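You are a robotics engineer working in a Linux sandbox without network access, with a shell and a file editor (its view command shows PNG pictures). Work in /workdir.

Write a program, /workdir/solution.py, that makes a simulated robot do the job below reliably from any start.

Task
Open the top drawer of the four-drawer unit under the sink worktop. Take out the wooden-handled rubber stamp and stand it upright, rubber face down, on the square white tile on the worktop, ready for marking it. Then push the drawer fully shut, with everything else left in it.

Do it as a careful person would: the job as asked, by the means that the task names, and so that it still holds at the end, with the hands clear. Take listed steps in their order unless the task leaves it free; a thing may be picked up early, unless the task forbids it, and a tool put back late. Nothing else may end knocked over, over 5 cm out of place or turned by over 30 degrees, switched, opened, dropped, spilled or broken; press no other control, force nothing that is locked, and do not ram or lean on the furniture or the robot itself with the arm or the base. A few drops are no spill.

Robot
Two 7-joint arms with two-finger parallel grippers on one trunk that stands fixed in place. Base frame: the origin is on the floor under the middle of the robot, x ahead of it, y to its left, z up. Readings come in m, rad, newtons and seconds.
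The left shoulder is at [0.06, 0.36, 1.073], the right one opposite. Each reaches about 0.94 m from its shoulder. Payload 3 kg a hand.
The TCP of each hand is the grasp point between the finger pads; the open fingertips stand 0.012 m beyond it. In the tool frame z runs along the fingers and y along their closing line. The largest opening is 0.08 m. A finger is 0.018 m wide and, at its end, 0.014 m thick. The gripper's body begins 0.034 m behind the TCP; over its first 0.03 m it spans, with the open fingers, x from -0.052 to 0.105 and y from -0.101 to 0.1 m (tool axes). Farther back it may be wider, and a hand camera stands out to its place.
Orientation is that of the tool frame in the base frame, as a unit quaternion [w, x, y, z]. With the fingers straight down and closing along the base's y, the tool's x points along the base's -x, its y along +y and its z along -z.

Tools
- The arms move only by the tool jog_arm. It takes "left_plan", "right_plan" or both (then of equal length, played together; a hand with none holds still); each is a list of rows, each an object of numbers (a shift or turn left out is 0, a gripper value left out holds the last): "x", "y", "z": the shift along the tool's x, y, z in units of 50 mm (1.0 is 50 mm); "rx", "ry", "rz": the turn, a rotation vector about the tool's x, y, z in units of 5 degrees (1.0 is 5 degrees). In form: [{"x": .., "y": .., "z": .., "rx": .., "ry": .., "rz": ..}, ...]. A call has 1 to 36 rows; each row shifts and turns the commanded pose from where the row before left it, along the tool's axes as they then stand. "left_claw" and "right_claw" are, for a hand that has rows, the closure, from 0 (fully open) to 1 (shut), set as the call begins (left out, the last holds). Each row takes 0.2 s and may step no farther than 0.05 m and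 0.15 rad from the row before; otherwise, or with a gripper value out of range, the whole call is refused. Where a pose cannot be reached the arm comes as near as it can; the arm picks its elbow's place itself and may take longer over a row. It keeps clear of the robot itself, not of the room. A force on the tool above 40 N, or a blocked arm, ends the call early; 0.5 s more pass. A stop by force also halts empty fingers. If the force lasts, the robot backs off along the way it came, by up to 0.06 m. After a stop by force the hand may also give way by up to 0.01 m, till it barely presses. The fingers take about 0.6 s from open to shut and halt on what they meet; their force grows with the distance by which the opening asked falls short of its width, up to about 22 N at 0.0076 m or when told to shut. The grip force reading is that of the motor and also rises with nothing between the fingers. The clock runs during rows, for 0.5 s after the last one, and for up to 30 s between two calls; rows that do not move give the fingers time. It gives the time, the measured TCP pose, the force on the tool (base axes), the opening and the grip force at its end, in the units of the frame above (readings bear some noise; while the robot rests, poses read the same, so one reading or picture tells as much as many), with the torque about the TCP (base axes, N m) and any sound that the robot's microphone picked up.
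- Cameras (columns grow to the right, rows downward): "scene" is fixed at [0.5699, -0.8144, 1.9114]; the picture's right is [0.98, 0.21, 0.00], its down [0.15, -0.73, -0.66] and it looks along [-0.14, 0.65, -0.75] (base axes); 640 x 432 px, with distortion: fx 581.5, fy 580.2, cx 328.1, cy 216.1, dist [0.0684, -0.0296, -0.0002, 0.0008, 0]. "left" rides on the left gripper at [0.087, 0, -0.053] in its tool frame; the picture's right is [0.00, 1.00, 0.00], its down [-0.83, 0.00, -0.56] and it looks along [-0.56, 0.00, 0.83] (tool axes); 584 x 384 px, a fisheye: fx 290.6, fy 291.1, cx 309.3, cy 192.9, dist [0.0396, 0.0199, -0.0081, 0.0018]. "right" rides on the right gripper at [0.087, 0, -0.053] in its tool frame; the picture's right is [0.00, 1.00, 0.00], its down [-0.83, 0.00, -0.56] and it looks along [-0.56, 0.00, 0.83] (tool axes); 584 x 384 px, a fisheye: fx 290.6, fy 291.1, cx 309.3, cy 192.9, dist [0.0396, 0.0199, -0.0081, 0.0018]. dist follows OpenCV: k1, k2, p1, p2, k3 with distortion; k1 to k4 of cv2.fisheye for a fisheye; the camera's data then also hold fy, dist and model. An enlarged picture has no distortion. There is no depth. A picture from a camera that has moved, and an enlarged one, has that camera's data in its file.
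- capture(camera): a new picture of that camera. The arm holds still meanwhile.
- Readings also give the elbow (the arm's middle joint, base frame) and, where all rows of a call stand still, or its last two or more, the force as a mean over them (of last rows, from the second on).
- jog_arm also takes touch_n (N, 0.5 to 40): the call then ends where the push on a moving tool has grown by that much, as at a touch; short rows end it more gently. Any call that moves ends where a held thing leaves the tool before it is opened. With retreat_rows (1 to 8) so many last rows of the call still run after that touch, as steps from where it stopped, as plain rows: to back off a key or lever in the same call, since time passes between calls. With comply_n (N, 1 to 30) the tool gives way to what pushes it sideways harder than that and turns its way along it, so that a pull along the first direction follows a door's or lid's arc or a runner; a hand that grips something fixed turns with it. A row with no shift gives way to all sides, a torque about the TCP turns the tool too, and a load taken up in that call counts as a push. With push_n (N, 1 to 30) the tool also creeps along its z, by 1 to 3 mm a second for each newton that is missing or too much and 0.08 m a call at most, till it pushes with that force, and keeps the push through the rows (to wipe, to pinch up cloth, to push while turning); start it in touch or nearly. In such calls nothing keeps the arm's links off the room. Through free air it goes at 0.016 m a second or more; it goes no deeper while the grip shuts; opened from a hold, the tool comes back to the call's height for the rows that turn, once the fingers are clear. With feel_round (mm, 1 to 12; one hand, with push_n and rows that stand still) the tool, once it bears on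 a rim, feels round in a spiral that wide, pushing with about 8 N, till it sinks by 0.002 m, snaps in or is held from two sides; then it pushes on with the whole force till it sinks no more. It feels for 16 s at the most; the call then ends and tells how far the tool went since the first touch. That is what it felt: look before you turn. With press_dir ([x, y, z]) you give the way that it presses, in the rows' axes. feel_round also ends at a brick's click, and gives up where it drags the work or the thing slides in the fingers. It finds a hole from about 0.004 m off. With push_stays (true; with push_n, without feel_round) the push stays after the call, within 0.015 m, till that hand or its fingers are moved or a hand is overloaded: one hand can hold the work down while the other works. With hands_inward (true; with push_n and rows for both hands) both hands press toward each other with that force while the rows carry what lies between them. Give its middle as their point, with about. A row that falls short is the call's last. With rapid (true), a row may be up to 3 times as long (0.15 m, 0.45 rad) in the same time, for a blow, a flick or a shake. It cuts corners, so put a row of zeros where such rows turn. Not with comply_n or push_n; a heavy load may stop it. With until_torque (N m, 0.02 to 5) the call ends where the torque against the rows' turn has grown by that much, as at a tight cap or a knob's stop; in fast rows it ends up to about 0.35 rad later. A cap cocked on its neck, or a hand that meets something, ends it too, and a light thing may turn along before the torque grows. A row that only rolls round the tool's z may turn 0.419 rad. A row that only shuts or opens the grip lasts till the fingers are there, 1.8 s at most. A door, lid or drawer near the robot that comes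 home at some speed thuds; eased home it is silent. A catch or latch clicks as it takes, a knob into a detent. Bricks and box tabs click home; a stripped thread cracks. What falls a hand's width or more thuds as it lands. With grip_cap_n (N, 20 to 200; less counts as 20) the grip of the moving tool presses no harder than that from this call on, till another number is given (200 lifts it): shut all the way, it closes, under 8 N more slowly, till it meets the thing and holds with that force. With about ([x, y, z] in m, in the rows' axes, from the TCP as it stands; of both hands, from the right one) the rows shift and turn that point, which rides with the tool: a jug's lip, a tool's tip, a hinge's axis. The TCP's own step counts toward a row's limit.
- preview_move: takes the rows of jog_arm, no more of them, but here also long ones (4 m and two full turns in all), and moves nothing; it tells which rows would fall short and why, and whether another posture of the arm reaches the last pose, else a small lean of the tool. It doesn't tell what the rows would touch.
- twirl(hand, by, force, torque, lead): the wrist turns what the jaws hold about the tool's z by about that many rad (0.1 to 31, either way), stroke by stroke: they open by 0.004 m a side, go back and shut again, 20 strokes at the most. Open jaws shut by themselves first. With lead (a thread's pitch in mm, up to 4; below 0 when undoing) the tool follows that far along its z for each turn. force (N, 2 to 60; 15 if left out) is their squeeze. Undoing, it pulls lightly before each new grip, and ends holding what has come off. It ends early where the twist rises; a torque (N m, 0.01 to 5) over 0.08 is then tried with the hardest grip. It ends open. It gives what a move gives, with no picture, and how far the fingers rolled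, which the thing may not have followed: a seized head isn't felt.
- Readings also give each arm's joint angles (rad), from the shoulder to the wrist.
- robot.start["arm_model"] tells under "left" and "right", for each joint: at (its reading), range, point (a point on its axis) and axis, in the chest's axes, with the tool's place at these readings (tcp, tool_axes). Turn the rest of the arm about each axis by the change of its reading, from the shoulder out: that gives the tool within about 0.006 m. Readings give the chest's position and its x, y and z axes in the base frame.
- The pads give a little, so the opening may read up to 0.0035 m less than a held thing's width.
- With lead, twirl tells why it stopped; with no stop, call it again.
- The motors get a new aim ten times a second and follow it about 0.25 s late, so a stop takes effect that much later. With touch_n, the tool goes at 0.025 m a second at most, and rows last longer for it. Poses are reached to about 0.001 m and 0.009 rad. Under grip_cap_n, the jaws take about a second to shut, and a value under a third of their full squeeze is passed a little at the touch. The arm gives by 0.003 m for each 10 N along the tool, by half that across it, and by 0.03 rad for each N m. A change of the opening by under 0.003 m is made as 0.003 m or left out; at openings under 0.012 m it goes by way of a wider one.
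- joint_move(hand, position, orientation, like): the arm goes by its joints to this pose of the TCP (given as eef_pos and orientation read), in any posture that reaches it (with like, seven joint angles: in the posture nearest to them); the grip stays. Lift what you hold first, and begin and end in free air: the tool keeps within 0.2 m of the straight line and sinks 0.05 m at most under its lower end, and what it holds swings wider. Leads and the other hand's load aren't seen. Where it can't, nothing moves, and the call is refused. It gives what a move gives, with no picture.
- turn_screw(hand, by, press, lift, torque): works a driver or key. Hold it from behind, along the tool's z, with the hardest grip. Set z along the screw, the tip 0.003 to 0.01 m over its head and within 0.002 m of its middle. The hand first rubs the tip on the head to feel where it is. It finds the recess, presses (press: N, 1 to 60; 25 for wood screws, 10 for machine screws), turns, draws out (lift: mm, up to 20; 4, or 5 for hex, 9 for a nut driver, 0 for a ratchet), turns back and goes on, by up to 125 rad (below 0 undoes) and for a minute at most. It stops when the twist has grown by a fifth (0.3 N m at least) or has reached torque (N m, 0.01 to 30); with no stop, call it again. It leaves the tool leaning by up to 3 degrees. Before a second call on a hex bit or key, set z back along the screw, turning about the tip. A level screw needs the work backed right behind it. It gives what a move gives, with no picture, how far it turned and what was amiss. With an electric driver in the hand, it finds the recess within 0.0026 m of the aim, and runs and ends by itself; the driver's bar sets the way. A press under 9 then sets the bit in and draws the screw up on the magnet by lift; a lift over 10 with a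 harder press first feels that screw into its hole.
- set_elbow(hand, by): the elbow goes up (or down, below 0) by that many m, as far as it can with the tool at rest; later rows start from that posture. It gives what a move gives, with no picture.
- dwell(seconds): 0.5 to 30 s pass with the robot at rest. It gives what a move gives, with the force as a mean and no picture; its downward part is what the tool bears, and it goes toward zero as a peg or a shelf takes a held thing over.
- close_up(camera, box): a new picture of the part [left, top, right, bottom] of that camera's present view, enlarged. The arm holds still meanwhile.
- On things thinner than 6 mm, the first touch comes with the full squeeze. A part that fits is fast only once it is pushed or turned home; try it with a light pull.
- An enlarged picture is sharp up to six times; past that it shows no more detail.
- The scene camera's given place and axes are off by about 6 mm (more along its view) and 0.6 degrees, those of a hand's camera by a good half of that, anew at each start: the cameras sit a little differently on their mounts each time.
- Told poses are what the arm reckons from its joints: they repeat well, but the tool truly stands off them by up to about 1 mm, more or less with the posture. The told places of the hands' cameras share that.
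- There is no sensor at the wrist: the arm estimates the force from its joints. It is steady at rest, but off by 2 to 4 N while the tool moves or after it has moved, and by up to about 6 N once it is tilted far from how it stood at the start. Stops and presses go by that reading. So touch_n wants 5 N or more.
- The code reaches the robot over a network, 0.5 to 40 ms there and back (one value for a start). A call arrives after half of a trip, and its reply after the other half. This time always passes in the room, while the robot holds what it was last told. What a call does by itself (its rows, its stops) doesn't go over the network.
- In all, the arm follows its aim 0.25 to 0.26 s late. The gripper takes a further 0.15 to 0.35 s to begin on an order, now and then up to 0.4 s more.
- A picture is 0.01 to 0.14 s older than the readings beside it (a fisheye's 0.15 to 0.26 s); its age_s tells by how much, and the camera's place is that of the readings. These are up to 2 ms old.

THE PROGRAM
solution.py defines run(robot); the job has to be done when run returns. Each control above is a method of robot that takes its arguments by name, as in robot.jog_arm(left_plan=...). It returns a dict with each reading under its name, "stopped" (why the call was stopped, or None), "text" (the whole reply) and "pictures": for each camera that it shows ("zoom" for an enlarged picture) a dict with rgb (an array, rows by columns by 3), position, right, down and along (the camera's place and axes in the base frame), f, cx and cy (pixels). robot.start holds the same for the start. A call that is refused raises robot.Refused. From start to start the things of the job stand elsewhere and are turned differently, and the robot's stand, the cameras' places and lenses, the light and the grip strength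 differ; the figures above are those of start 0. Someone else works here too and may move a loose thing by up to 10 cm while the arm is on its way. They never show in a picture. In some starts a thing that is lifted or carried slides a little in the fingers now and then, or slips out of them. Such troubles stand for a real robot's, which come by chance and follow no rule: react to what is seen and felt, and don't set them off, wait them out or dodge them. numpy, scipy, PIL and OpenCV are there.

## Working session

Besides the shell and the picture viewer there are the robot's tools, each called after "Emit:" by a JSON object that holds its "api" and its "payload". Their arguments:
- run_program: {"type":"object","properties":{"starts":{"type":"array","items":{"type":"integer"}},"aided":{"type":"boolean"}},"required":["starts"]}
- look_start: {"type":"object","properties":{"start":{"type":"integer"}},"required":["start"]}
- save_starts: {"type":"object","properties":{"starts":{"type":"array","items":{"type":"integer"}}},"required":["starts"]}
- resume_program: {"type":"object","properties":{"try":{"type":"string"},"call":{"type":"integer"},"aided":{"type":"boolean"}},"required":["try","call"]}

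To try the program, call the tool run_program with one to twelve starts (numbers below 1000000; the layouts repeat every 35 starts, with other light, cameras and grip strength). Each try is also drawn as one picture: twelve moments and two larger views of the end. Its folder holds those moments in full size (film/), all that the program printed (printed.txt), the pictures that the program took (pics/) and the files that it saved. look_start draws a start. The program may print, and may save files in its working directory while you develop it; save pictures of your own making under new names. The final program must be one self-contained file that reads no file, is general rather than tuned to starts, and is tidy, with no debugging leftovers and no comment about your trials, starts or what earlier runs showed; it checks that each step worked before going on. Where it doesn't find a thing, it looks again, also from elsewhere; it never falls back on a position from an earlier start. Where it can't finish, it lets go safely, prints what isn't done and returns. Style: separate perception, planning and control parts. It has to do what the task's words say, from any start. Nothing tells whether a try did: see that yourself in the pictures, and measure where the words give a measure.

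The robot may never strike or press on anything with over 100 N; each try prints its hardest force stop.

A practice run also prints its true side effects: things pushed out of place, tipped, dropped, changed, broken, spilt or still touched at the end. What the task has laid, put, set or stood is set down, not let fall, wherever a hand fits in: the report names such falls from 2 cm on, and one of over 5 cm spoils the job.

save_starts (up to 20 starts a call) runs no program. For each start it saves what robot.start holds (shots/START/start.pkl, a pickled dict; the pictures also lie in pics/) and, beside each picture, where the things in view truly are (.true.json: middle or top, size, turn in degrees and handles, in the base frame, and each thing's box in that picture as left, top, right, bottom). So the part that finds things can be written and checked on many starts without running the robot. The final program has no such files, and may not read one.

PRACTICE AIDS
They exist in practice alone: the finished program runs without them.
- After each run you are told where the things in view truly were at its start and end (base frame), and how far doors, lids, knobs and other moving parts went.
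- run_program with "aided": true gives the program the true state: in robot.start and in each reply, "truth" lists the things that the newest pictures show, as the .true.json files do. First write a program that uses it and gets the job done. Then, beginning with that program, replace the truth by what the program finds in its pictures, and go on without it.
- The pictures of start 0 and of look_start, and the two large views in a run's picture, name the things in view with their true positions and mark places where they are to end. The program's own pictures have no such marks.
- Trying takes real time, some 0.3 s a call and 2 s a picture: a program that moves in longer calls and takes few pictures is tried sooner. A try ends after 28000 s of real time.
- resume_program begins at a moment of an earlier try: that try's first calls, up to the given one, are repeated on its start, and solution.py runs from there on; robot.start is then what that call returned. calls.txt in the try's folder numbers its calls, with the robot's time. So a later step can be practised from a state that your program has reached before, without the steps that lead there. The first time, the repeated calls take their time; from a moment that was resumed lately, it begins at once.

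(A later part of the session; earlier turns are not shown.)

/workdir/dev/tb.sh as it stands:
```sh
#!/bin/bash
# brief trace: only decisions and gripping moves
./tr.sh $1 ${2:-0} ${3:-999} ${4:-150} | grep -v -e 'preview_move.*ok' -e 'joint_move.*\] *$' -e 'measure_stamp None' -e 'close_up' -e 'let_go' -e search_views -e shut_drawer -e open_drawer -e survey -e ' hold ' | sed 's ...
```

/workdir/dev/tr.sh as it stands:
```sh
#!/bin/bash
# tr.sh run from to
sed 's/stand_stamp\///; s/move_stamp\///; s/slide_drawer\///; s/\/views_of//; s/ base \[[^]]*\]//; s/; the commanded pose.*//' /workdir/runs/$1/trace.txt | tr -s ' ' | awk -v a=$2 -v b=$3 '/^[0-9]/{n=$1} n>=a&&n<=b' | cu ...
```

```bash
cd /workdir/dev; for s in 9 16; do echo == $s; ./tb.sh 021_start$s 70 125 140 | grep -v -e 'find_tile' -e widen; done; echo == 6; ./tr.sh 021_start6 128 160 160
```

```text
== 9
70 122  r take_stamp [-0.171 0.061 0.899] g0.0378 F [-0.3 -0.3 -1. ] 
71 123  r take_stamp [-0.171 0.06 0.865] g0.0378 F [ 0.2 1. -0.6] 
72 125  r take_stamp [-0.171 0.06 0.83 ] g0.0378 F [-0.1 0.8 -2. ] 
73 127  r take_stamp [-0.171 0.061 0.83 ] g0.0254 F [-0.7 1. -1.5] 
74 129  r take_stamp/lead [-0.17 0.061 0.898] g0.0254 F [-1.3 0.9 -4.1] 
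75 130  r take_stamp [-0.172 0.06 0.912] g0.0254 F [-1.8 1.4 -2.8] 
76 132  r take_stamp [-0.172 0.06 0.912] g0.0605 F [-1.9 1.5 -2.6] 
77 133  r take_stamp [-0.171 0.061 0.929] g0.0605 F [-0.8 1.5 -2.6] 
 spot_stamp [-0.169 0.051 0.783] yaw 64.5 up -0.04 0.96 
 measure_stamp [-0.169 0.052 0.783] yaw 65.0 up -0.04 [0.945 0.945 0.953]
 pick left (0, 0.0, 0.0, -0.6, 0) 1.22 room 12.1
99 185  l take_stamp [-0.157 0.046 0.865] g0.0800 F [-0.2 0.4 -0.3] 
 check_stamp [-0.17 0.052 0.783] yaw 64.7 up -0.04 [0.95 0.001 0.001]
102 187  l take_stamp [-0.157 0.046 0.865] g0.0800 F [-0.4 0.4 -0.7] 
103 188  l take_stamp [-0.156 0.046 0.829] g0.0800 F [0.4 0.2 1.2] 
104 191  l take_stamp [-0.155 0.045 0.808] g0.0800 F [ 0.3 -0.3 0.5]  8 (left hand): the force on the tool changed by a
 spot_stamp [-0.182 0.132 0.783] yaw 39.8 up -0.04 0.93 
 measure_stamp [-0.183 0.134 0.783] yaw 39.2 up -0.04 [0.929 0.929 0.942]
== 16
70 122  r take_stamp [-0.166 0.033 0.929] g0.0253 F [1.1 1.3 1.1] 
71 124  r take_stamp [-0.166 0.033 0.93 ] g0.0603 F [1.2 2. 0.6] 
72 126  r take_stamp [-0.167 0.033 0.93 ] g0.0603 F [-0.7 2.3 1.5] 
 spot_stamp [-0.09 0.11 0.802] yaw -157.4 up -0.34 0.99 
 measure_stamp [-0.091 0.107 0.802] yaw -154.3 up -0.34 [0.945 0.945 0.96 ]
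 pick right (1, 0.0, 0.22, 0.3, 0) 1.13 room 10.3
92 169  r take_stamp [-0.068 0.099 0.89 ] g0.0801 F [0.5 1.5 1.2] 
 check_stamp None [0.25 0.001 0.001]
 spot_stamp [-0.09 0.11 0.802] yaw -157.1 up -0.34 0.99 
 measure_stamp [-0.091 0.109 0.802] yaw -156.9 up -0.34 [0.95 0.943 0.966]
 pick right (1, -0.22, 0.22, 0.3, -1) 2.73 room 9.4
113 208  r take_stamp [-0.069 0.081 0.886] g0.0801 F [2.3 1.9 0.4] 
 check_stamp None [0.25 0.001 0.001]
 spot_stamp [-0.091 0.11 0.802] yaw -157.6 up -0.34 0.99 
== 6
129 241 close_up l locate_tile [0.155 0.07 1.196] g0.0800 F [-0.2 -0.3 0.7] view 24
 find_tile [0.354 0.055 0.917] yaw 84.2 up 1.00 1.2022538
130 250 joint_move l go/park/travel [-0.237 0.584 1.293] g0.0800 F [ 0.5 -0.5 0.9] 
131 254 joint_move r go/travel [ 0.082 -0.079 1.033] g0.0800 F [ 1.4 0.3 -1.4] 
132 254 preview_move r move_stamp [ 0.082 -0.079 1.033] g0.0800 F [ 1.4 0.3 -1.4] ok
 pick right (-1.15, 0.0, 0.007) 2.02 room 4.5
133 255 jog_arm r take_stamp [ 0.082 -0.078 0.999] g0.0800 F [-0.5 0.4 0.4] 
135 256 close_up r take_stamp [ 0.082 -0.078 0.999] g0.0800 F [-0.4 0.4 0.1] view 25
 check_stamp [ 0.037 -0.032 0.926] yaw -135.7 up -0.04 [0.961 0.001 0.001]
136 258 jog_arm r take_stamp [ 0.082 -0.078 0.999] g0.0381 F [-0.4 0.4 0.1] 
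137 259 jog_arm r take_stamp [ 0.081 -0.078 0.964] g0.0381 F [-0.4 0.5 0.6] 
138 262 jog_arm r take_stamp [ 0.082 -0.077 0.93 ] g0.0381 F [ 0.4 0.5 -0.7] 
139 263 jog_arm r take_stamp [ 0.082 -0.077 0.93 ] g0.0257 F [ 0. 0.1 -1. ] 
140 265 jog_arm r take_stamp/lead [ 0.082 -0.078 1.032] g0.0257 F [ 1.9 2. -1.5] 
142 266 close_up r deliver/look_at_grip [ 0.082 -0.078 1.032] g0.0257 F [ 1.9 1.9 -1.4] view 26
 check_held same [0.48 0.327 5.503]
143 266 preview_move r deliver/carry [ 0.082 -0.078 1.032] g0.0257 F [ 1.9 1.9 -1.4] ok
144 272 jog_arm r deliver/carry/lead [0.348 0.053 1.051] g0.0257 F [-0.5 0.1 1.4] 
146 273 close_up r deliver/follow_tile/look_at_grip [0.349 0.053 1.052] g0.0257 F [-0.8 0.1 1.6] view 27
 check_held same [0.473 0.333 5.49 ]
 find_tile None 0.38
147 273 preview_move r deliver/follow_tile [0.349 0.053 1.052] g0.0257 F [-0.8 0.1 1.6] ok
148 278 jog_arm r deliver/follow_tile/lead [ 0.059 -0.019 1.089] g0.0257 F [-0.1 -1.1 1.1] 
150 279 close_up r deliver/follow_tile/look_at_grip [ 0.059 -0.019 1.089] g0.0257 F [-0.2 -0.9 1. ] view 28
 check_held same [0.467 0.333 5.49 ]
 find_tile [0.353 0.056 0.917] yaw 82.2 up 1.00 1.1771193
151 283 jog_arm r deliver/follow_tile/lead [0.349 0.053 1.054] g0.0257 F [-0.8 1.9 2.6] 
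152 286 jog_arm r set_down [0.349 0.053 1.001] g0.0257 F [-0.8 -0.7 1.8] 
153 290 jog_arm r set_down [0.35 0.055 0.99 ] g0.0257 F [-0.1 -0.8 1.7] stopped in row 16 (right hand): the arm was blocked
154 291 jog_arm r set_down [0.35 0.057 0.993] g0.0257 F [ 0.2 -1.2 1.2] stopped in row 6 (right hand): the arm was blocked
155 293 jog_arm r let_go [0.35 0.057 0.993] g0.0378 F [ 0.1 -1.1 1.5] 
156 294 jog_arm r let_go [0.35 0.056 1.021] g0.0378 F [-0.8 0.1 0.9] 
157 295 jog_arm r let_go [0.35 0.057 1.023] g0.0378 F [-0.8 -0.3 1.2] 
158 296 jog_arm r let_go [0.35 0.057 1.048] g0.0378 F [-0.1 -0.5 2. ] 
cpu 54 {'right': array([ 0.001, 0.001, -0.006, 0. , 0.001, 0.001]), 'left': array([-0.004, -0.002, 0.005, 0.004, 0.004, 0.003])}
```

```bash
cd /workdir/dev && ./tb.sh 021_start34 60 420 130 | grep -e pick -e measure_stamp -e 'left the tool' -e set_down.*hand -e SHORT -e 'check_held [^s]' | head -60
```

```text
 measure_stamp [-0.187 0.085 0.767] yaw -12.5 up 1.00 0.9782512438799511
 pick right (-0.15, 0.0, 0.002) 0.30 room 14.7
 measure_stamp [-0.085 -0.06 0.767] yaw 66.3 up 1.00 0.9003215071277212
 pick right (0.0, 0.0, 0.002) 0.18 room 19.3
 check_held [-0.071 -0.06 0.97 ] yaw 73.0 up 0.98 [ 0.628 0.826 13.846]
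113 218  r set_down [ 0.06 -0.053 0.966] g0.0266 F [ 1.1 -2.3 1.9]  27 (right hand): the force on the tool ch
 measure_stamp [ 0.052 -0.037 0.91 ] yaw -152.9 up 1.00 0.9567680232510802
 pick right (0.0, 0.0, 0.002) 0.10 room 51.0
141 286  r set_down [ 0.06 -0.133 0.972] g0.0257 F [ 0.9 -1.3 1.3]  21 (right hand): the force on the tool ch
 measure_stamp [ 0.061 -0.132 0.91 ] yaw -152.6 up 1.00 0.9479271745152644
 pick right (0.0, 0.0, 0.002) 0.10 room 51.0
173 357  r set_down [ 0.061 -0.053 0.973] g0.0253 F [-0.4 -2.1 0.5]  20 (right hand): the force on the tool c
 measure_stamp [ 0.06 -0.052 0.91 ] yaw -153.4 up 1.00 0.9542812084595552
 pick right (0.0, 0.0, 0.002) 0.10 room 51.0
201 425  r set_down [ 0.06 -0.133 0.974] g0.0256 F [-1.1 -1.8 0.7]  20 (right hand): the force on the tool ch
 measure_stamp [ 0.061 -0.134 0.91 ] yaw -153.5 up 1.00 0.9534741438546066
 pick right (0.0, 0.0, 0.002) 0.10 room 51.0
 measure_stamp [ 0.065 -0.135 0.91 ] yaw -153.3 up 1.00 0.946410408190521
 pick right (0.0, 0.0, 0.002) 0.10 room 51.0
255 547  r set_down [ 0.061 -0.053 0.973] g0.0257 F [-0.6 -1.9 1.1]  21 (right hand): the force on the tool c
 measure_stamp [ 0.061 -0.052 0.91 ] yaw -137.7 up 1.00 0.9647091838539837
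 pick right (0.0, 0.0, 0.002) 0.10 room 51.0
283 613  r set_down [ 0.061 -0.133 0.973] g0.0256 F [ 0.3 -2.4 0.6]  21 (right hand): the force on the tool c
 measure_stamp [ 0.061 -0.133 0.91 ] yaw -137.3 up 1.00 0.9681284211237527
 pick right (0.0, 0.0, 0.002) 0.10 room 51.0
315 684  r set_down [ 0.061 -0.053 0.974] g0.0256 F [-0.4 -1.2 0.1]  21 (right hand): the force on the tool c
 measure_stamp [ 0.061 -0.053 0.91 ] yaw -122.8 up 1.00 0.9911108882406989
 pick right (0.0, 0.0, 0.002) 0.10 room 51.0
342 746  r set_down [ 0.06 -0.133 1.006] g0.0000 F [ 0.3 -0.9 1.2]  8 (right hand): the held thing left the t
 measure_stamp [ 0.071 -0.129 0.91 ] yaw -123.8 up 1.00 0.9861977472573946
 pick right (0.0, 0.0, 0.002) 0.10 room 51.0
 measure_stamp [-0.096 0.003 0.767] yaw -160.0 up 1.00 0.9535695266325864
 pick right (0.0, 0.0, 0.002) 0.10 room 22.2
392 866  r set_down [ 0.06 -0.052 0.979] g0.0257 F [ 0.5 -1.8 -0.5]  17 (right hand): the force on the tool c
393 868  r set_down [ 0.06 -0.052 0.979] g0.0257 F [ 0.6 -1.7 -0.3]  5 (right hand): the force on the tool ch
 measure_stamp [ 0.06 -0.051 0.91 ] yaw -160.5 up 1.00 0.9467082313354016
 pick right (0.0, 0.0, 0.002) 0.10 room 49.3
```

```bash
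cd /workdir/dev && wc -l src/*.py && cat src/a_head.py && cat src/c1_arm.py
```

```text
  215 src/a_head.py
  148 src/b1_view.py
   59 src/b2_counter.py
  115 src/b3_things.py
  219 src/b4_stamp.py
  358 src/c1_arm.py
  182 src/c2_drawer.py
  127 src/d1_driver.py
  415 src/d2_job.py
 1838 total
"""Take the rubber stamp from the top drawer, stand it on the tile and shut the drawer.

Perception finds the counter, the tile, the stamp and the clutter in the hand cameras'
pictures. Planning picks arms, grips and paths that are in reach and clear of the room.
Control plays them and checks every step. Lengths are in m and angles in rad.
"""
import itertools
from collections import namedtuple

import cv2
import numpy as np
from scipy import ndimage, optimize
from scipy.spatial.transform import Rotation

HANDS = ("right", "left")
UP = np.array([0.0, 0.0, 1.0])

# Sizes of the furniture, in the counter frame: its origin is on the floor under the middle
# of the shut top drawer's handle, x runs into the counter and y to the left along it.
# A box is (lower corner, upper corner).
WORKTOP_Z = 0.91
WORKTOP_END = -0.233
SINK_RIM = 0.255
BAR_Z, BAR_RADIUS, BAR_HALF = 0.805, 0.006, 0.1
BAR_SHINE = 0.0037      # from the bar's axis to the far edge of its bright side
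DRAWER_FLOOR, DRAWER_HALF, DRAWER_FRONT = 0.767, 0.167, 0.07
WORKTOP = ((0.0, WORKTOP_END, 0.88), (0.63, 1.6, WORKTOP_Z))
FITTINGS = (
    WORKTOP,
    ((0.04, WORKTOP_END, 0.0), (0.63, 1.6, 0.735)),     # carcass under the top drawer
    ((0.04, 0.21, 0.0), (0.63, 1.6, 0.88)),             # cupboard beside it
    ((0.04, WORKTOP_END, 0.0), (0.63, -0.21, 0.88)),    # end panel
    ((-0.01, -0.1, 0.2), (0.04, 0.1, 0.668)),           # handles of the lower drawers
    ((0.62, -2.0, 0.0), (0.8, 2.0, 2.5)),               # wall
    ((0.37, -0.15, 1.36), (0.63, 1.6, 1.7)),            # shelf
    ((0.3, 0.35, 0.9), (0.63, 0.7, 1.3)),               # tap
)
DRAWER_PANEL = ((0.04, -0.21, 0.73), (0.058, 0.21, 0.872))
DRAWER_HANDLE = ((-BAR_RADIUS, -BAR_HALF, BAR_Z - BAR_RADIUS), (0.04, BAR_HALF, BAR_Z + BAR_RADIUS))
DRAWER_BODY = (
    DRAWER_PANEL,
    ((0.058, -0.18, 0.755), (DRAWER_FRONT, 0.18, 0.845)),
    ((0.058, DRAWER_HALF, 0.755), (0.55, 0.18, 0.845)),
    ((0.058, -0.18, 0.755), (0.55, -DRAWER_HALF, 0.845)),
)
DRAWER_BOTTOM = ((0.058, -0.18, 0.7), (0.55, 0.18, DRAWER_FLOOR))

TILE_SIDE = 0.1
TILE_Z = WORKTOP_Z + 0.007
TILE_PLACES = ((0.02, WORKTOP_END + 0.02, 0.9), (0.5, SINK_RIM - 0.02, 1.0))     # where its middle can be

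# The stamp's frame has its origin in the middle of the rubber face, x along the block's
# long side and z up the handle.
STAMP_RUBBER = ((-0.0285, -0.0135, 0.0), (0.0285, 0.0135, 0.003))
STAMP_FACE = ((-0.0285, -0.0135, 0.0), (0.0285, 0.0135, 0.0))
STAMP_BLOCK = ((-0.03, -0.015, 0.003), (0.03, 0.015, 0.021))
STAMP_LABEL = ((-0.029, -0.015, 0.004), (0.029, -0.015, 0.02))
STAMP_NECK = ((0.021, 0.0085), (0.036, 0.0066))     # height, radius
STAMP_KNOB = ((0.038, 0.007), (0.05, 0.011), (0.056, 0.0126), (0.061, 0.0132), (0.066, 0.0127),
              (0.07, 0.0113), (0.073, 0.0085), (0.074, 0.005))
STAMP_BOXES = (((-0.03, -0.015, 0.0), (0.03, 0.015, 0.021)), ((-0.012, -0.012, 0.021), (0.012, 0.012, 0.073)))
BLOCK_MIDDLE, KNOB_MIDDLE, KNOB_RADIUS = np.mean(STAMP_BLOCK, 0), 0.061 * UP, 0.0132
# What points up when the stamp lies on its knob and on a long or a short edge of its block.
STAMP_SIDES = np.array([(0.0, 0.999, -0.04), (0.0, -0.999, -0.04), (0.94, 0.0, -0.341), (-0.94, 0.0, -0.341)])

# The robot: its platform and mast in the base frame, a hand in its tool frame.
ROBOT_BODY = (((-0.25, -0.5, 0.7), (0.17, 0.5, 0.74)), ((-0.25, -0.05, 0.74), (-0.14, 0.05, 1.9)))
PALM = ((-0.026, -0.102, -0.112), (0.026, 0.102, -0.034))
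HAND_BODY = (
    PALM,
    ((-0.054, -0.018, -0.083), (-0.026, 0.018, -0.044)),
    ((0.026, -0.007, -0.1), (0.08, 0.007, -0.068)),       # camera stalk
    ((0.076, -0.015, -0.085), (0.112, 0.015, -0.049)),    # camera
    ((-0.036, -0.093, -0.153), (0.036, -0.03, -0.112)),
)
# A finger from tip to root: how far out from the pad's face, and from where to where along z.
FINGER = ((0.0, 0.014, -0.006, 0.012), (0.006, 0.021, -0.016, -0.006), (0.01, 0.028, -0.034, -0.016))
PAD_AHEAD = 0.003       # the pads' middle, beyond the TCP
MAX_GAP = 0.08


class Failure(Exception):
    """A step did not work."""


# ======================================================================================
# Geometry
# ======================================================================================

class Pose(namedtuple("Pose", "p R")):
    """A frame: its origin and its axes (as columns)."""

    def out(self, points):
        """Points of this frame, told in its parent's."""
        return np.asarray(points, float) @ self.R.T + self.p

    def into(self, points):
        """Points of the parent frame, told in this one."""
        return (np.asarray(points, float) - self.p) @ self.R

    def times(self, other):
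        return Pose(self.out(other.p), self.R @ other.R)

    def inverse(self):
        return Pose(-self.p @ self.R, self.R.T)

    def shifted(self, by):
        return Pose(self.p + by, self.R)

    def turned(self, by, about):
        """Turned by a rotation vector of the parent frame, about one of its own points."""
        pivot, turn = self.out(about), rotation(by)
        return Pose(pivot + turn @ (self.p - pivot), turn @ self.R)

    def toward(self, other, share):
        turn = rotation_vector(self.R.T @ other.R)
        return Pose(self.p + share * (other.p - self.p), self.R @ rotation(share * turn))

    def apart(self, other):
        """Distance and angle to another pose."""
        return (np.linalg.norm(other.p - self.p),
                np.linalg.norm(rotation_vector(self.R.T @ other.R)))


def rotation(vector):
    return Rotation.from_rotvec(vector).as_matrix()


def rotation_vector(matrix):
    return Rotation.from_matrix(matrix).as_rotvec()


def turn_between(first, second):
    """The rotation vector that takes one direction to another by the shortest way."""
    return Rotation.align_vectors([second], [first])[0].as_rotvec()


def about_z(angle):
    return rotation([0.0, 0.0, angle])


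def level_pose(x, y, z, yaw):
    return Pose(np.array([x, y, z], float), about_z(yaw))


def heading(vector):
    return np.arctan2(vector[1], vector[0])


def other_hand(hand):
    return HANDS[1 - HANDS.index(hand)]


def fingers_down(yaw=0.0, lean=0.0, cant=0.0):
    """Tool axes with the fingers down. A positive lean swings them away from the camera; a cant lifts one."""
    return about_z(yaw) @ rotation([cant, 0.0, 0.0]) @ rotation([0.0, -lean, 0.0]) @ np.diag([-1.0, 1.0, -1.0])


def box_corners(box, grow=0.0):
    low, high = np.array(box[0]) - grow, np.array(box[1]) + grow
    return np.array(list(itertools.product(*zip(low, high))))


def box_surface(box, spacing, edges_only=False):
    """A lattice of points on a box's faces, or on its edges."""
    axes = [np.linspace(a, b, int(np.ceil((b - a) / spacing)) + 1) for a, b in zip(*box)]
    points = np.stack(np.meshgrid(*axes), -1).reshape(-1, 3)
    return points[(np.isclose(points, box[0]) | np.isclose(points, box[1])).sum(1) > edges_only]


def box_distance(points, box):
    """Signed distance from points to a box."""
    x, y, z = (np.abs(points[..., axis] - float(low + high) / 2) - float(high - low) / 2
               for axis, (low, high) in enumerate(zip(*box)))
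    outside = np.sqrt(np.maximum(x, 0) ** 2 + np.maximum(y, 0) ** 2 + np.maximum(z, 0) ** 2)
    return outside + np.minimum(np.maximum(np.maximum(x, y), z), 0)


def lathed(profile):
    """Points on rings round the z axis, from pairs of height and radius."""
    angles = np.radians(20) * np.arange(18)
    return np.array([[radius * np.cos(a), radius * np.sin(a), z] for z, radius in profile for a in angles])


def slid_out(box, opening):
    """A box of the drawer, with the drawer open by so much."""
    return tuple((x - opening, y, z) for x, y, z in box)


def finger_boxes(gap):
    """Boxes that cover the two fingers, in the tool frame."""
    boxes = []
    for (near, far, back, front), side in itertools.product(FINGER, (1, -1)):
        low, high = sorted((side * (gap / 2 + near), side * (gap / 2 + far)))
        boxes.append(((-0.01, low, back), (0.01, high, front)))
    return boxes


STAMP_SKIN = np.vstack([box_surface(STAMP_BOXES[0], 0.005), lathed(STAMP_NECK), lathed(STAMP_KNOB)])


def footing(upward):
    """The frame, in the stamp's own, on the support under it when that axis points up.

    For a lying stamp its x points toward the knob.
    """
    if upward[2] > 0.7:
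        return level_pose(0, 0, 0, 0)
    upward = max(STAMP_SIDES, key=lambda side: side @ upward)
    left = np.cross(upward, UP) / np.linalg.norm(upward[:2])
    middle = KNOB_MIDDLE / 2
    return Pose(middle + ((STAMP_SKIN - middle) @ upward).min() * upward,
                np.column_stack([np.cross(left, upward), left, upward]))


# ======================================================================================
# Planning
# ======================================================================================

class Arm:
    """Kinematics of one arm, for many postures (rows of seven angles) at once."""

    REST = np.array([0.15, -0.3, 0.1, 2.1, 0.0, 1.3, 0.25])     # elbow up, fingers down
    BALL_RADII = np.array([0.075, 0.075, 0.085, 0.07, 0.07, 0.065, 0.05, 0.05, 0.048, 0.048, 0.048])
    PEDESTAL_RADII = np.array([0.08, 0.08, 0.08, 0.095, 0.11])

    def __init__(self, start, hand):
        model = start["arm_model"][hand]
        chest = Pose(np.array(start["chest position"], float), np.array(start["chest axes"], float).T)
        self.at = np.array(model["at"], float)
        self.low, self.high = np.array(model["range"], float).T
        self.pivots = chest.out(model["point"])
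        axes = np.array(model["axis"], float) @ chest.R.T
        self.axes = axes / np.linalg.norm(axes, axis=1, keepdims=True)
        u, _, vt = np.linalg.svd(np.array(model["tool_axes"], float).T)
        self.tool = chest.times(Pose(np.array(model["tcp"], float), u @ vt))
        self.shoulder = self.pivots[1]

    def forward(self, q):
        """TCP positions, tool axes, and each joint's pivot and axis."""
        turn, shift = np.tile(np.eye(3), (len(q), 1, 1)), np.zeros((len(q), 3))
        pivots, axes = [], []
        for joint in range(7):
            pivots.append(turn @ self.pivots[joint] + shift)
            axes.append(turn @ self.axes[joint])
            turn = turn @ rotation(np.outer(q[:, joint] - self.at[joint], self.axes[joint]))
            shift = pivots[-1] - turn @ self.pivots[joint]
        return turn @ self.tool.p + shift, turn @ self.tool.R, np.stack(pivots, 1), np.stack(axes, 1)

    def solve(self, poses, q, rounds=12, ease=0.0):
        """Postures near q for these poses, and which of them arrive.

        With ease, the spare freedom is used to get the joints away from their ends.
        """
        p, R = np.array([pose.p for pose in poses]), np.array([pose.R for pose in poses])
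        q = np.array(np.broadcast_to(q, (len(p), 7)), float)
        middle, half = (self.low + self.high) / 2, (self.high - self.low) / 2
        for done in range(rounds + 1):
            tcp, tool, pivots, axes = self.forward(q)
            error = np.hstack([p - tcp, 0.3 * rotation_vector(R @ tool.transpose(0, 2, 1))])
            if done == rounds:
                break
            columns = np.concatenate([np.cross(axes, tcp[:, None] - pivots), 0.3 * axes], 2)
            jacobian = columns.transpose(0, 2, 1)
            inverse = columns @ np.linalg.inv(jacobian @ columns + 2e-4 * np.eye(6))
            step = (inverse @ error[..., None])[..., 0]
            if ease and done < rounds - 8:
                wish = -ease * ((q - middle) / half) ** 5 / half
                wish[:, 2] -= 0.1 * q[:, 2]
                step += wish - (inverse @ jacobian @ wish[..., None])[..., 0]
            step *= np.minimum(1, 0.4 / np.maximum(np.abs(step).max(1, keepdims=True), 1e-9))
            q = np.clip(q + step, self.low, self.high)
        return q, np.linalg.norm(error, axis=1) < 0.001

    def settle(self, poses, seeds=()):
        """The freest elbow-up posture found for each pose, and its freedom (below 0: none)."""
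        best, most = np.tile(self.REST, (len(poses), 1)), np.full(len(poses), -1.0)
        rolled = [self.REST + roll * np.eye(7)[6] for roll in (1.0, -2.4)]
        for seed in (*seeds, *rolled):
            q, arrived = self.solve(poses, seed, rounds=40, ease=1.0)
            freedom = np.where(arrived & (np.abs(q[:, 2]) < 1.3), self.freedom(q), -1.0)
            better = freedom > most + 0.02
            best[better], most[better] = q[better], freedom[better]
        return best, most

    def freedom(self, q):
        """Angle left to the nearest joint end, or to the elbow's full stretch."""
        return np.minimum(np.minimum(q - self.low, self.high - q).min(1), q[:, 3] - 0.47)

    def balls(self, q):
        """Centres of balls (of BALL_RADII) that cover the links, from shoulder to flange."""
        tcp, tool, pivots, axes = self.forward(q)
        shoulder, upper, elbow, wrist = (pivots[:, joint] for joint in (1, 2, 3, 4))
        forearm = axes[:, 4] * np.sign(np.sum(axes[:, 4] * (elbow - wrist), 1, keepdims=True))
        return np.stack([(shoulder + upper) / 2, 0.15 * shoulder + 0.85 * upper, elbow,
                         wrist + 0.26 * forearm, wrist + 0.14 * forearm, wrist,
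                         wrist + 0.06 * axes[:, 5], wrist - 0.06 * axes[:, 5],
                         *(tcp - back * tool[:, :, 2] for back in (0.245, 0.19, 0.14))], 1)

    def pedestal(self, q):
        """Centres of balls (of PEDESTAL_RADII) that cover the arm's shoulder and foot."""
        barrel = 0.06 * self.forward(q)[3][:, 1]
        column = (np.broadcast_to(-depth * UP, barrel.shape) for depth in (0.09, 0.18, 0.27))
        return self.shoulder + np.stack([barrel, -barrel, *column], 1)


class Room:
    """The counter with its drawer, its clutter and the stamp where that stands free, as obstacles."""

    UNSURVEYED = (((0.0, WORKTOP_END, 0.9), (0.63, 1.6, 1.02)), ((0.35, WORKTOP_END, 0.9), (0.63, 1.6, 1.15)))

    def __init__(self, counter, opening=0.0, clutter=None, stamp=None):
        self.counter, self.opening, self.clutter, self.stamp = counter, opening, clutter, stamp

    def opened(self, opening):
        return Room(self.counter, opening, self.clutter, self.stamp)

    def distance(self, points, reaching=None):
        """Distance from points of the base frame to the nearest obstacle, but for the one reached for."""
        local = self.counter.into(points).astype(np.float32)
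        drawer = (*DRAWER_BODY, DRAWER_BOTTOM, *([] if reaching == "handle" else [DRAWER_HANDLE]))
        boxes = (*FITTINGS, *(slid_out(box, self.opening) for box in drawer), *(() if self.clutter else self.UNSURVEYED))
        distances = [box_distance(local, box) for box in boxes]
        if self.clutter:
            distances.append(self.clutter.distance(local))
        if self.stamp is not None and reaching != "stamp":
            distances += [box_distance(self.stamp.into(points), box) for box in STAMP_BOXES]
        return np.min(distances, 0)

    def screens(self):
        """The (frame, box) pairs that can hide what lies in the drawer."""
        return [(self.counter, box) for box in (WORKTOP, *(slid_out(box, self.opening) for box in DRAWER_BODY))]

    def level_under(self, point, tile):
        """The height of the tile, worktop or drawer floor under a point; or None."""
        x, y, z = self.counter.into(point)
        if z > WORKTOP_Z - 0.02 and x > 0 and WORKTOP_END < y < SINK_RIM + 0.05:
            return TILE_Z if np.abs(tile.into(point)[:2]).max() < TILE_SIDE / 2 else WORKTOP_Z
        if DRAWER_FRONT - self.opening < x < 0.01 and abs(y) < DRAWER_HALF + 0.005:
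            return DRAWER_FLOOR
        return None

    def support_at(self, view, pixel, tile):
        """The height of what bears a low thing seen at that pixel; or None."""
        for height in (WORKTOP_Z, DRAWER_FLOOR):
            level = self.level_under(view.at_height(pixel, height + 0.015), tile)
            if level is not None and abs(level - height) < 0.02:
                return level
        return None


# A tool pose with the posture to hold it in.
Target = namedtuple("Target", "pose q")
# A way to hold the handle: which finger is on top, the hand's yaw, its place along the
# bar, and its pitch once the drawer is well out.
Hold = namedtuple("Hold", "hand side yaw along pitch")
# A way to slide the drawer from one opening to another.
Stroke = namedtuple("Stroke", "cost hold first last entry")
# A way to grip the stamp: its kind, the tool's pose, the fingers' opening before and after
# they shut, and the stamp in the tool's frame then.
Grip = namedtuple("Grip", "cost style pose gap width held")
# A grip with an arm that can make it, and the way in.
Pick = namedtuple("Pick", "cost hand grip entry")
# Where to put the stamp down: a point, whether upright, and if not, the azimuth for its knob (None: any).
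Goal = namedtuple("Goal", "point upright knob", defaults=(True, None))

READY_GAP = 0.038       # the fingers' opening round the handle or the knob
ROLL_OPENING = 0.09     # from here outward the hand on the handle may be pitched
CARRY_Z = 0.97          # the lowest that the stamp's face is carried
MARGIN = 0.004          # the least room round the hand; half of it at a fallen stamp
HOVER = 0.07            # over a grip or a set-down, for a last look

# Where a fallen stamp can be pinched: a point, the stamp's axis to close along, the width there.
PINCHES = (*(((x, y, 0.0105), 2, 0.021) for x in (0.023, -0.023) for y in (0.009, 0.0, -0.009)),
           *(((0.0, y, 0.012), 0, 0.06) for y in (0.009, 0.0, -0.009)),
           *(((x, 0.0, 0.012), 1, 0.03) for x in (0.02, -0.02)),
           *((KNOB_MIDDLE, axis, 2 * KNOB_RADIUS) for axis in (0, 1)))


def over(grip, height):
    """The pose from which the open fingers slide down to a grip, on either side of the stamp."""
    closing = grip.R[:, 1]
    way = UP - closing[2] * closing
    return grip.shifted(min(height, HOVER) * way / way[2] + max(height - HOVER, 0.0) * UP)


def knob_grips(stamp):
    """Grips all round the knob, in which the stamp can be stood up.

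    A style is the lean, the cant and how far the TCP stays short of the knob's middle.
    """
    slight = itertools.product((0.0, 0.15, -0.15, 0.3, -0.3, 0.45, -0.45),
                               (0.0, 0.15, -0.15, 0.3, -0.3, 0.42, -0.42), (0.002,))
    strong = itertools.product((0.85, -0.6, -0.8, -1.0, -1.15, -1.3, -1.5), (0.0,), (0.002, 0.005, 0.007))
    spins = heading(stamp.R[2]) + np.radians(np.arange(0, 360, 10 if stamp.R[2, 2] > 0.3 else 180))
    for lean, cant, short in (*slight, *strong):
        cost = 0.4 * abs(lean) + max(lean - 0.2, 0) + 1.5 * abs(cant) + 50 * short
        tilted = fingers_down(0.0, lean, cant)
        for spin in spins:
            relative = level_pose(*KNOB_MIDDLE, spin).times(Pose(-short * tilted[:, 2], tilted))
            pose = stamp.times(relative)
            if abs(pose.R[2, 1]) < 0.45 and (stamp.R[2, 2] > 0.9 or pose.R[2, 2] < -0.7):
                yield Grip(cost, (lean, cant, short), pose, READY_GAP, 2 * KNOB_RADIUS, relative.inverse())


def pinch_grips(stamp):
    """Grips that only serve to fetch a fallen stamp.

    Made askew, they turn it square to the pads. Made off centre, they rake it out of a corner.
    """
    askew, skin = (0.0, 0.22, -0.22, 0.44, -0.44), stamp.out(STAMP_SKIN)
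    for (point, axis, width), side, rake in itertools.product(PINCHES, (1, -1), (0, 1, -1)):
        closing = side * stamp.R[:, axis]
        if abs(closing[2]) > 0.6:
            continue
        gap = MAX_GAP if rake else np.clip(width + 0.018, READY_GAP, MAX_GAP)
        aside = rake * ((gap - width) / 2 - 0.006)
        for twist, cant, lean in itertools.product(askew, askew[:3 if rake else 5], (0.0, 0.3, -0.3, 0.6, -0.6)):
            axes = fingers_down(heading(closing) - np.pi / 2 + twist, lean, np.arcsin(closing[2]) + cant)
            centred = Pose(stamp.out(point) - 0.004 * axes[:, 2], axes)
            pose = centred.shifted(aside * axes[:, 1])
            near = np.vstack([over(pose, height).into(skin) for height in (0.0, 0.02)])
            if min(box_distance(near, box).min() for box in (PALM, *finger_boxes(gap))) > 0.002:
                held = centred.inverse().times(stamp.turned(turn_between(closing, axes[:, 1]), point))
                cost = abs(twist) + 1.2 * abs(cant) + 0.3 * abs(lean) + 1.5 * abs(rake)
                yield Grip(cost, (axis, twist, cant, lean, rake), pose, gap, width, held)


class Candidates:
    """Paths of one arm, followed pose by pose side by side. Each keeps its worst margins."""

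    def __init__(self, planner, hand, q, alive, margin=MARGIN):
        self.planner, self.hand, self.q, self.margin = planner, hand, np.array(q), margin
        self.alive = np.array(alive)
        self.freedom, self.hand_room, self.arm_room = np.full((3, len(self.q)), np.inf)

    def step(self, poses, reaching, room=None, gap=READY_GAP, held=None):
        live = np.flatnonzero(self.alive)
        if len(live) == 0:
            return
        planner, arm, poses = self.planner, self.planner.arms[self.hand], [poses[i] for i in live]
        q, arrived = arm.solve(poses, self.q[live], rounds=16, ease=0.5)
        self.q[live] = q
        for worst, margin in ((self.freedom, np.where(arrived, arm.freedom(q), -1.0)),
                              (self.hand_room, planner.hand_clearance(poses, gap, reaching, room, held)),
                              (self.arm_room, planner.arm_clearance(self.hand, poses, q, room))):
            worst[live] = np.minimum(worst[live], margin)
        self.alive &= (self.freedom > 0.1) & (self.hand_room > self.margin) & (self.arm_room > 0.015)

    def costs(self, wanted_room):
        risk = (2 * np.maximum(0.5 - self.freedom, 0) + 2 * np.maximum(1 - self.hand_room / wanted_room, 0) ** 2
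                + 20 * np.maximum(0.06 - self.arm_room, 0))
        return np.where(self.alive, risk, np.inf)


class Planner:
    """Chooses tool poses, postures and paths. It reads the robot's state and moves nothing.

    One arm works at a time, with the other one parked.
    """

    def __init__(self, start, state):
        self.arms = {hand: Arm(start, hand) for hand in HANDS}
        self.state = state
        self.room = None
        self.shunned = []       # tool poses of grips that have failed
        self.body = np.vstack([box_surface(PALM, 0.006, True), *(box_surface(box, 0.025) for box in HAND_BODY)])
        self.parked = {hand: self.home(hand, 0.8) for hand in HANDS}

    # ---- clearances ----

    def hand_clearance(self, poses, gap, reaching=None, room=None, held=None):
        """Clearance from the room of the hand, and of the stamp if it is held."""
        parts = [self.body, *(box_surface(box, 0.01, True) for box in finger_boxes(gap))]
        if held is not None:
            parts += [held.out(box_surface(box, 0.02)) for box in STAMP_BOXES]
        local = np.vstack(parts)
        return (room or self.room).distance(np.array([pose.out(local) for pose in poses]), reaching).min(1)

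    def arm_clearance(self, hand, poses, q, room=None, beside=None):
        """Clearance of the links from the room, and of links and hand from the robot itself."""
        arm, other, radii = self.arms[hand], self.arms[other_hand(hand)], Arm.BALL_RADII
        beside = beside or self.parked[other_hand(hand)]
        balls = arm.balls(q)
        corners = np.vstack([box_corners(box) for box in (*HAND_BODY, *finger_boxes(MAX_GAP))])
        points = np.concatenate([balls, [pose.out(corners) for pose in poses]], 1)
        sizes = np.r_[radii, np.zeros(len(corners))]
        least = np.min([(box_distance(points, box) - sizes).min(1) for box in ROBOT_BODY], 0)
        theirs = np.vstack([other.balls(beside.q[None])[0], other.pedestal(beside.q[None])[0],
                            beside.pose.out([[0.0, 0.0, -0.06]])])
        gaps = np.linalg.norm(points[:, :, None] - theirs, axis=3) - np.r_[radii, Arm.PEDESTAL_RADII, 0.12]
        least = np.minimum(least, (gaps.min(2) - sizes).min(1))
        gaps = np.linalg.norm(points[:, 5:, None] - arm.pedestal(q)[:, None], axis=3) - Arm.PEDESTAL_RADII
        least = np.minimum(least, (gaps.min(2) - sizes[5:]).min(1))
        room = room or self.room
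        return np.minimum(least, (room.distance(balls) - radii).min(1)) if room else least

    def clearance(self, hand, poses, q, gap=MAX_GAP, beside=None):
        least = self.arm_clearance(hand, poses, q, beside=beside)
        return np.minimum(least, self.hand_clearance(poses, gap)) if self.room else least

    # ---- moves through free air ----

    def here(self, hand):
        return Target(self.state.tool(hand), self.state.joints(hand))

    def home(self, hand, outward=0.0, lean=0.0):
        """A pose high in front of the arm's own shoulder, swung outward by that angle."""
        shoulder = self.arms[hand].shoulder
        yaw = outward * np.sign(shoulder[1])
        pose = Pose(shoulder + about_z(yaw) @ [0.33, 0.0, 0.22], fingers_down(yaw, lean))
        return Target(pose, self.arms[hand].settle([pose])[0][0])

    def sweep_clearance(self, hand, first, last):
        """Least clearance while the joints go evenly from one posture to another."""
        q = np.linspace(first, last, 16)[1:]
        tcp, tool, _, _ = self.arms[hand].forward(q)
        return self.clearance(hand, list(map(Pose, tcp, tool)), q, self.state.gap(hand),
                              self.here(other_hand(hand))).min()

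    def routes(self, hand, goal):
        """Lists of targets that take the arm by its joints to the goal, clear of everything."""
        here = self.here(hand)
        ends = self.clearance(hand, [here.pose, goal.pose], np.array([here.q, goal.q]), self.state.gap(hand),
                              self.here(other_hand(hand)))
        needed = min(0.03, max(ends.min() - 0.003, 0.005))

        def above(target):
            pose = target.pose.shifted([-0.03, 0.0, 0.12])
            q, arrived = self.arms[hand].solve([pose], target.q, rounds=20)
            return Target(pose, q[0]) if arrived[0] else None

        leave, arrive, home = above(here), above(goal), self.home(hand)
        for stops in ([], [leave], [arrive], [leave, arrive], [home], [leave, home], [home, arrive],
                      [leave, home, arrive]):
            chain = [here, *stops, goal]
            if all(stop is not None for stop in stops) and all(
                    self.sweep_clearance(hand, a.q, b.q) > needed for a, b in zip(chain, chain[1:])):
                yield [stop for a, b in zip(chain, chain[1:]) for stop in self.short_swings(hand, a, b)]

    def short_swings(self, hand, first, last):
        """Targets along the joints' even way, so close together that the tool goes nearly straight."""
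        count = int(np.ceil(max(np.abs(last.q - first.q)[:6].max() / 1.1, 1.0)))
        q = np.linspace(first.q, last.q, count + 1)
        tcp, tool, _, _ = self.arms[hand].forward(q)
        return [*map(Target, map(Pose, tcp[1:-1], tool[1:-1]), q[1:-1]), last]

    def looks(self, hand, point, distance, azimuth, zenith, roll=0.0):
        """Targets that aim the hand's camera at a point, the nearest to the wished view first.

        The camera looks along the azimuth and leans by zenith from straight down.
        """
        wishes, poses = [], []
        for farther, aside, flatter, rolled in itertools.product(
                (0.0, 0.06, 0.13, 0.22), (0.0, 0.3, -0.3, 0.6, -0.6), (0.0, 0.2, -0.2, 0.4, 0.6), (0.0, 0.35, -0.35)):
            axes = (about_z(azimuth + aside) @ rotation([0.0, -zenith - flatter, 0.0])
                    @ np.array([[0.0, 1.0, 0.0], [1.0, 0.0, 0.0], [0.0, 0.0, -1.0]]) @ about_z(roll + rolled))
            camera = Pose(point - (distance + farther) * axes[:, 2], axes)
            poses.append(camera.times(self.state.camera_on_tool[hand].inverse()))
            wishes.append(5 * farther + abs(aside) + 1.5 * abs(flatter) + 1.2 * abs(rolled))
        q, freedom = self.arms[hand].settle(poses)
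        cost = np.array(wishes) + 2 * np.maximum(0.35 - freedom, 0)
        for i in np.argsort(cost):
            if freedom[i] > 0.15 and self.clearance(hand, [poses[i]], q[[i]])[0] > 0.04:
                yield Target(poses[i], q[i])

    def bearing(self, hand, point):
        """The azimuth of a point as seen from the arm's shoulder."""
        return heading(point - self.arms[hand].shoulder)

    def nearer_first(self, point):
        return sorted(HANDS, key=lambda hand: np.linalg.norm(point - self.arms[hand].shoulder))
```

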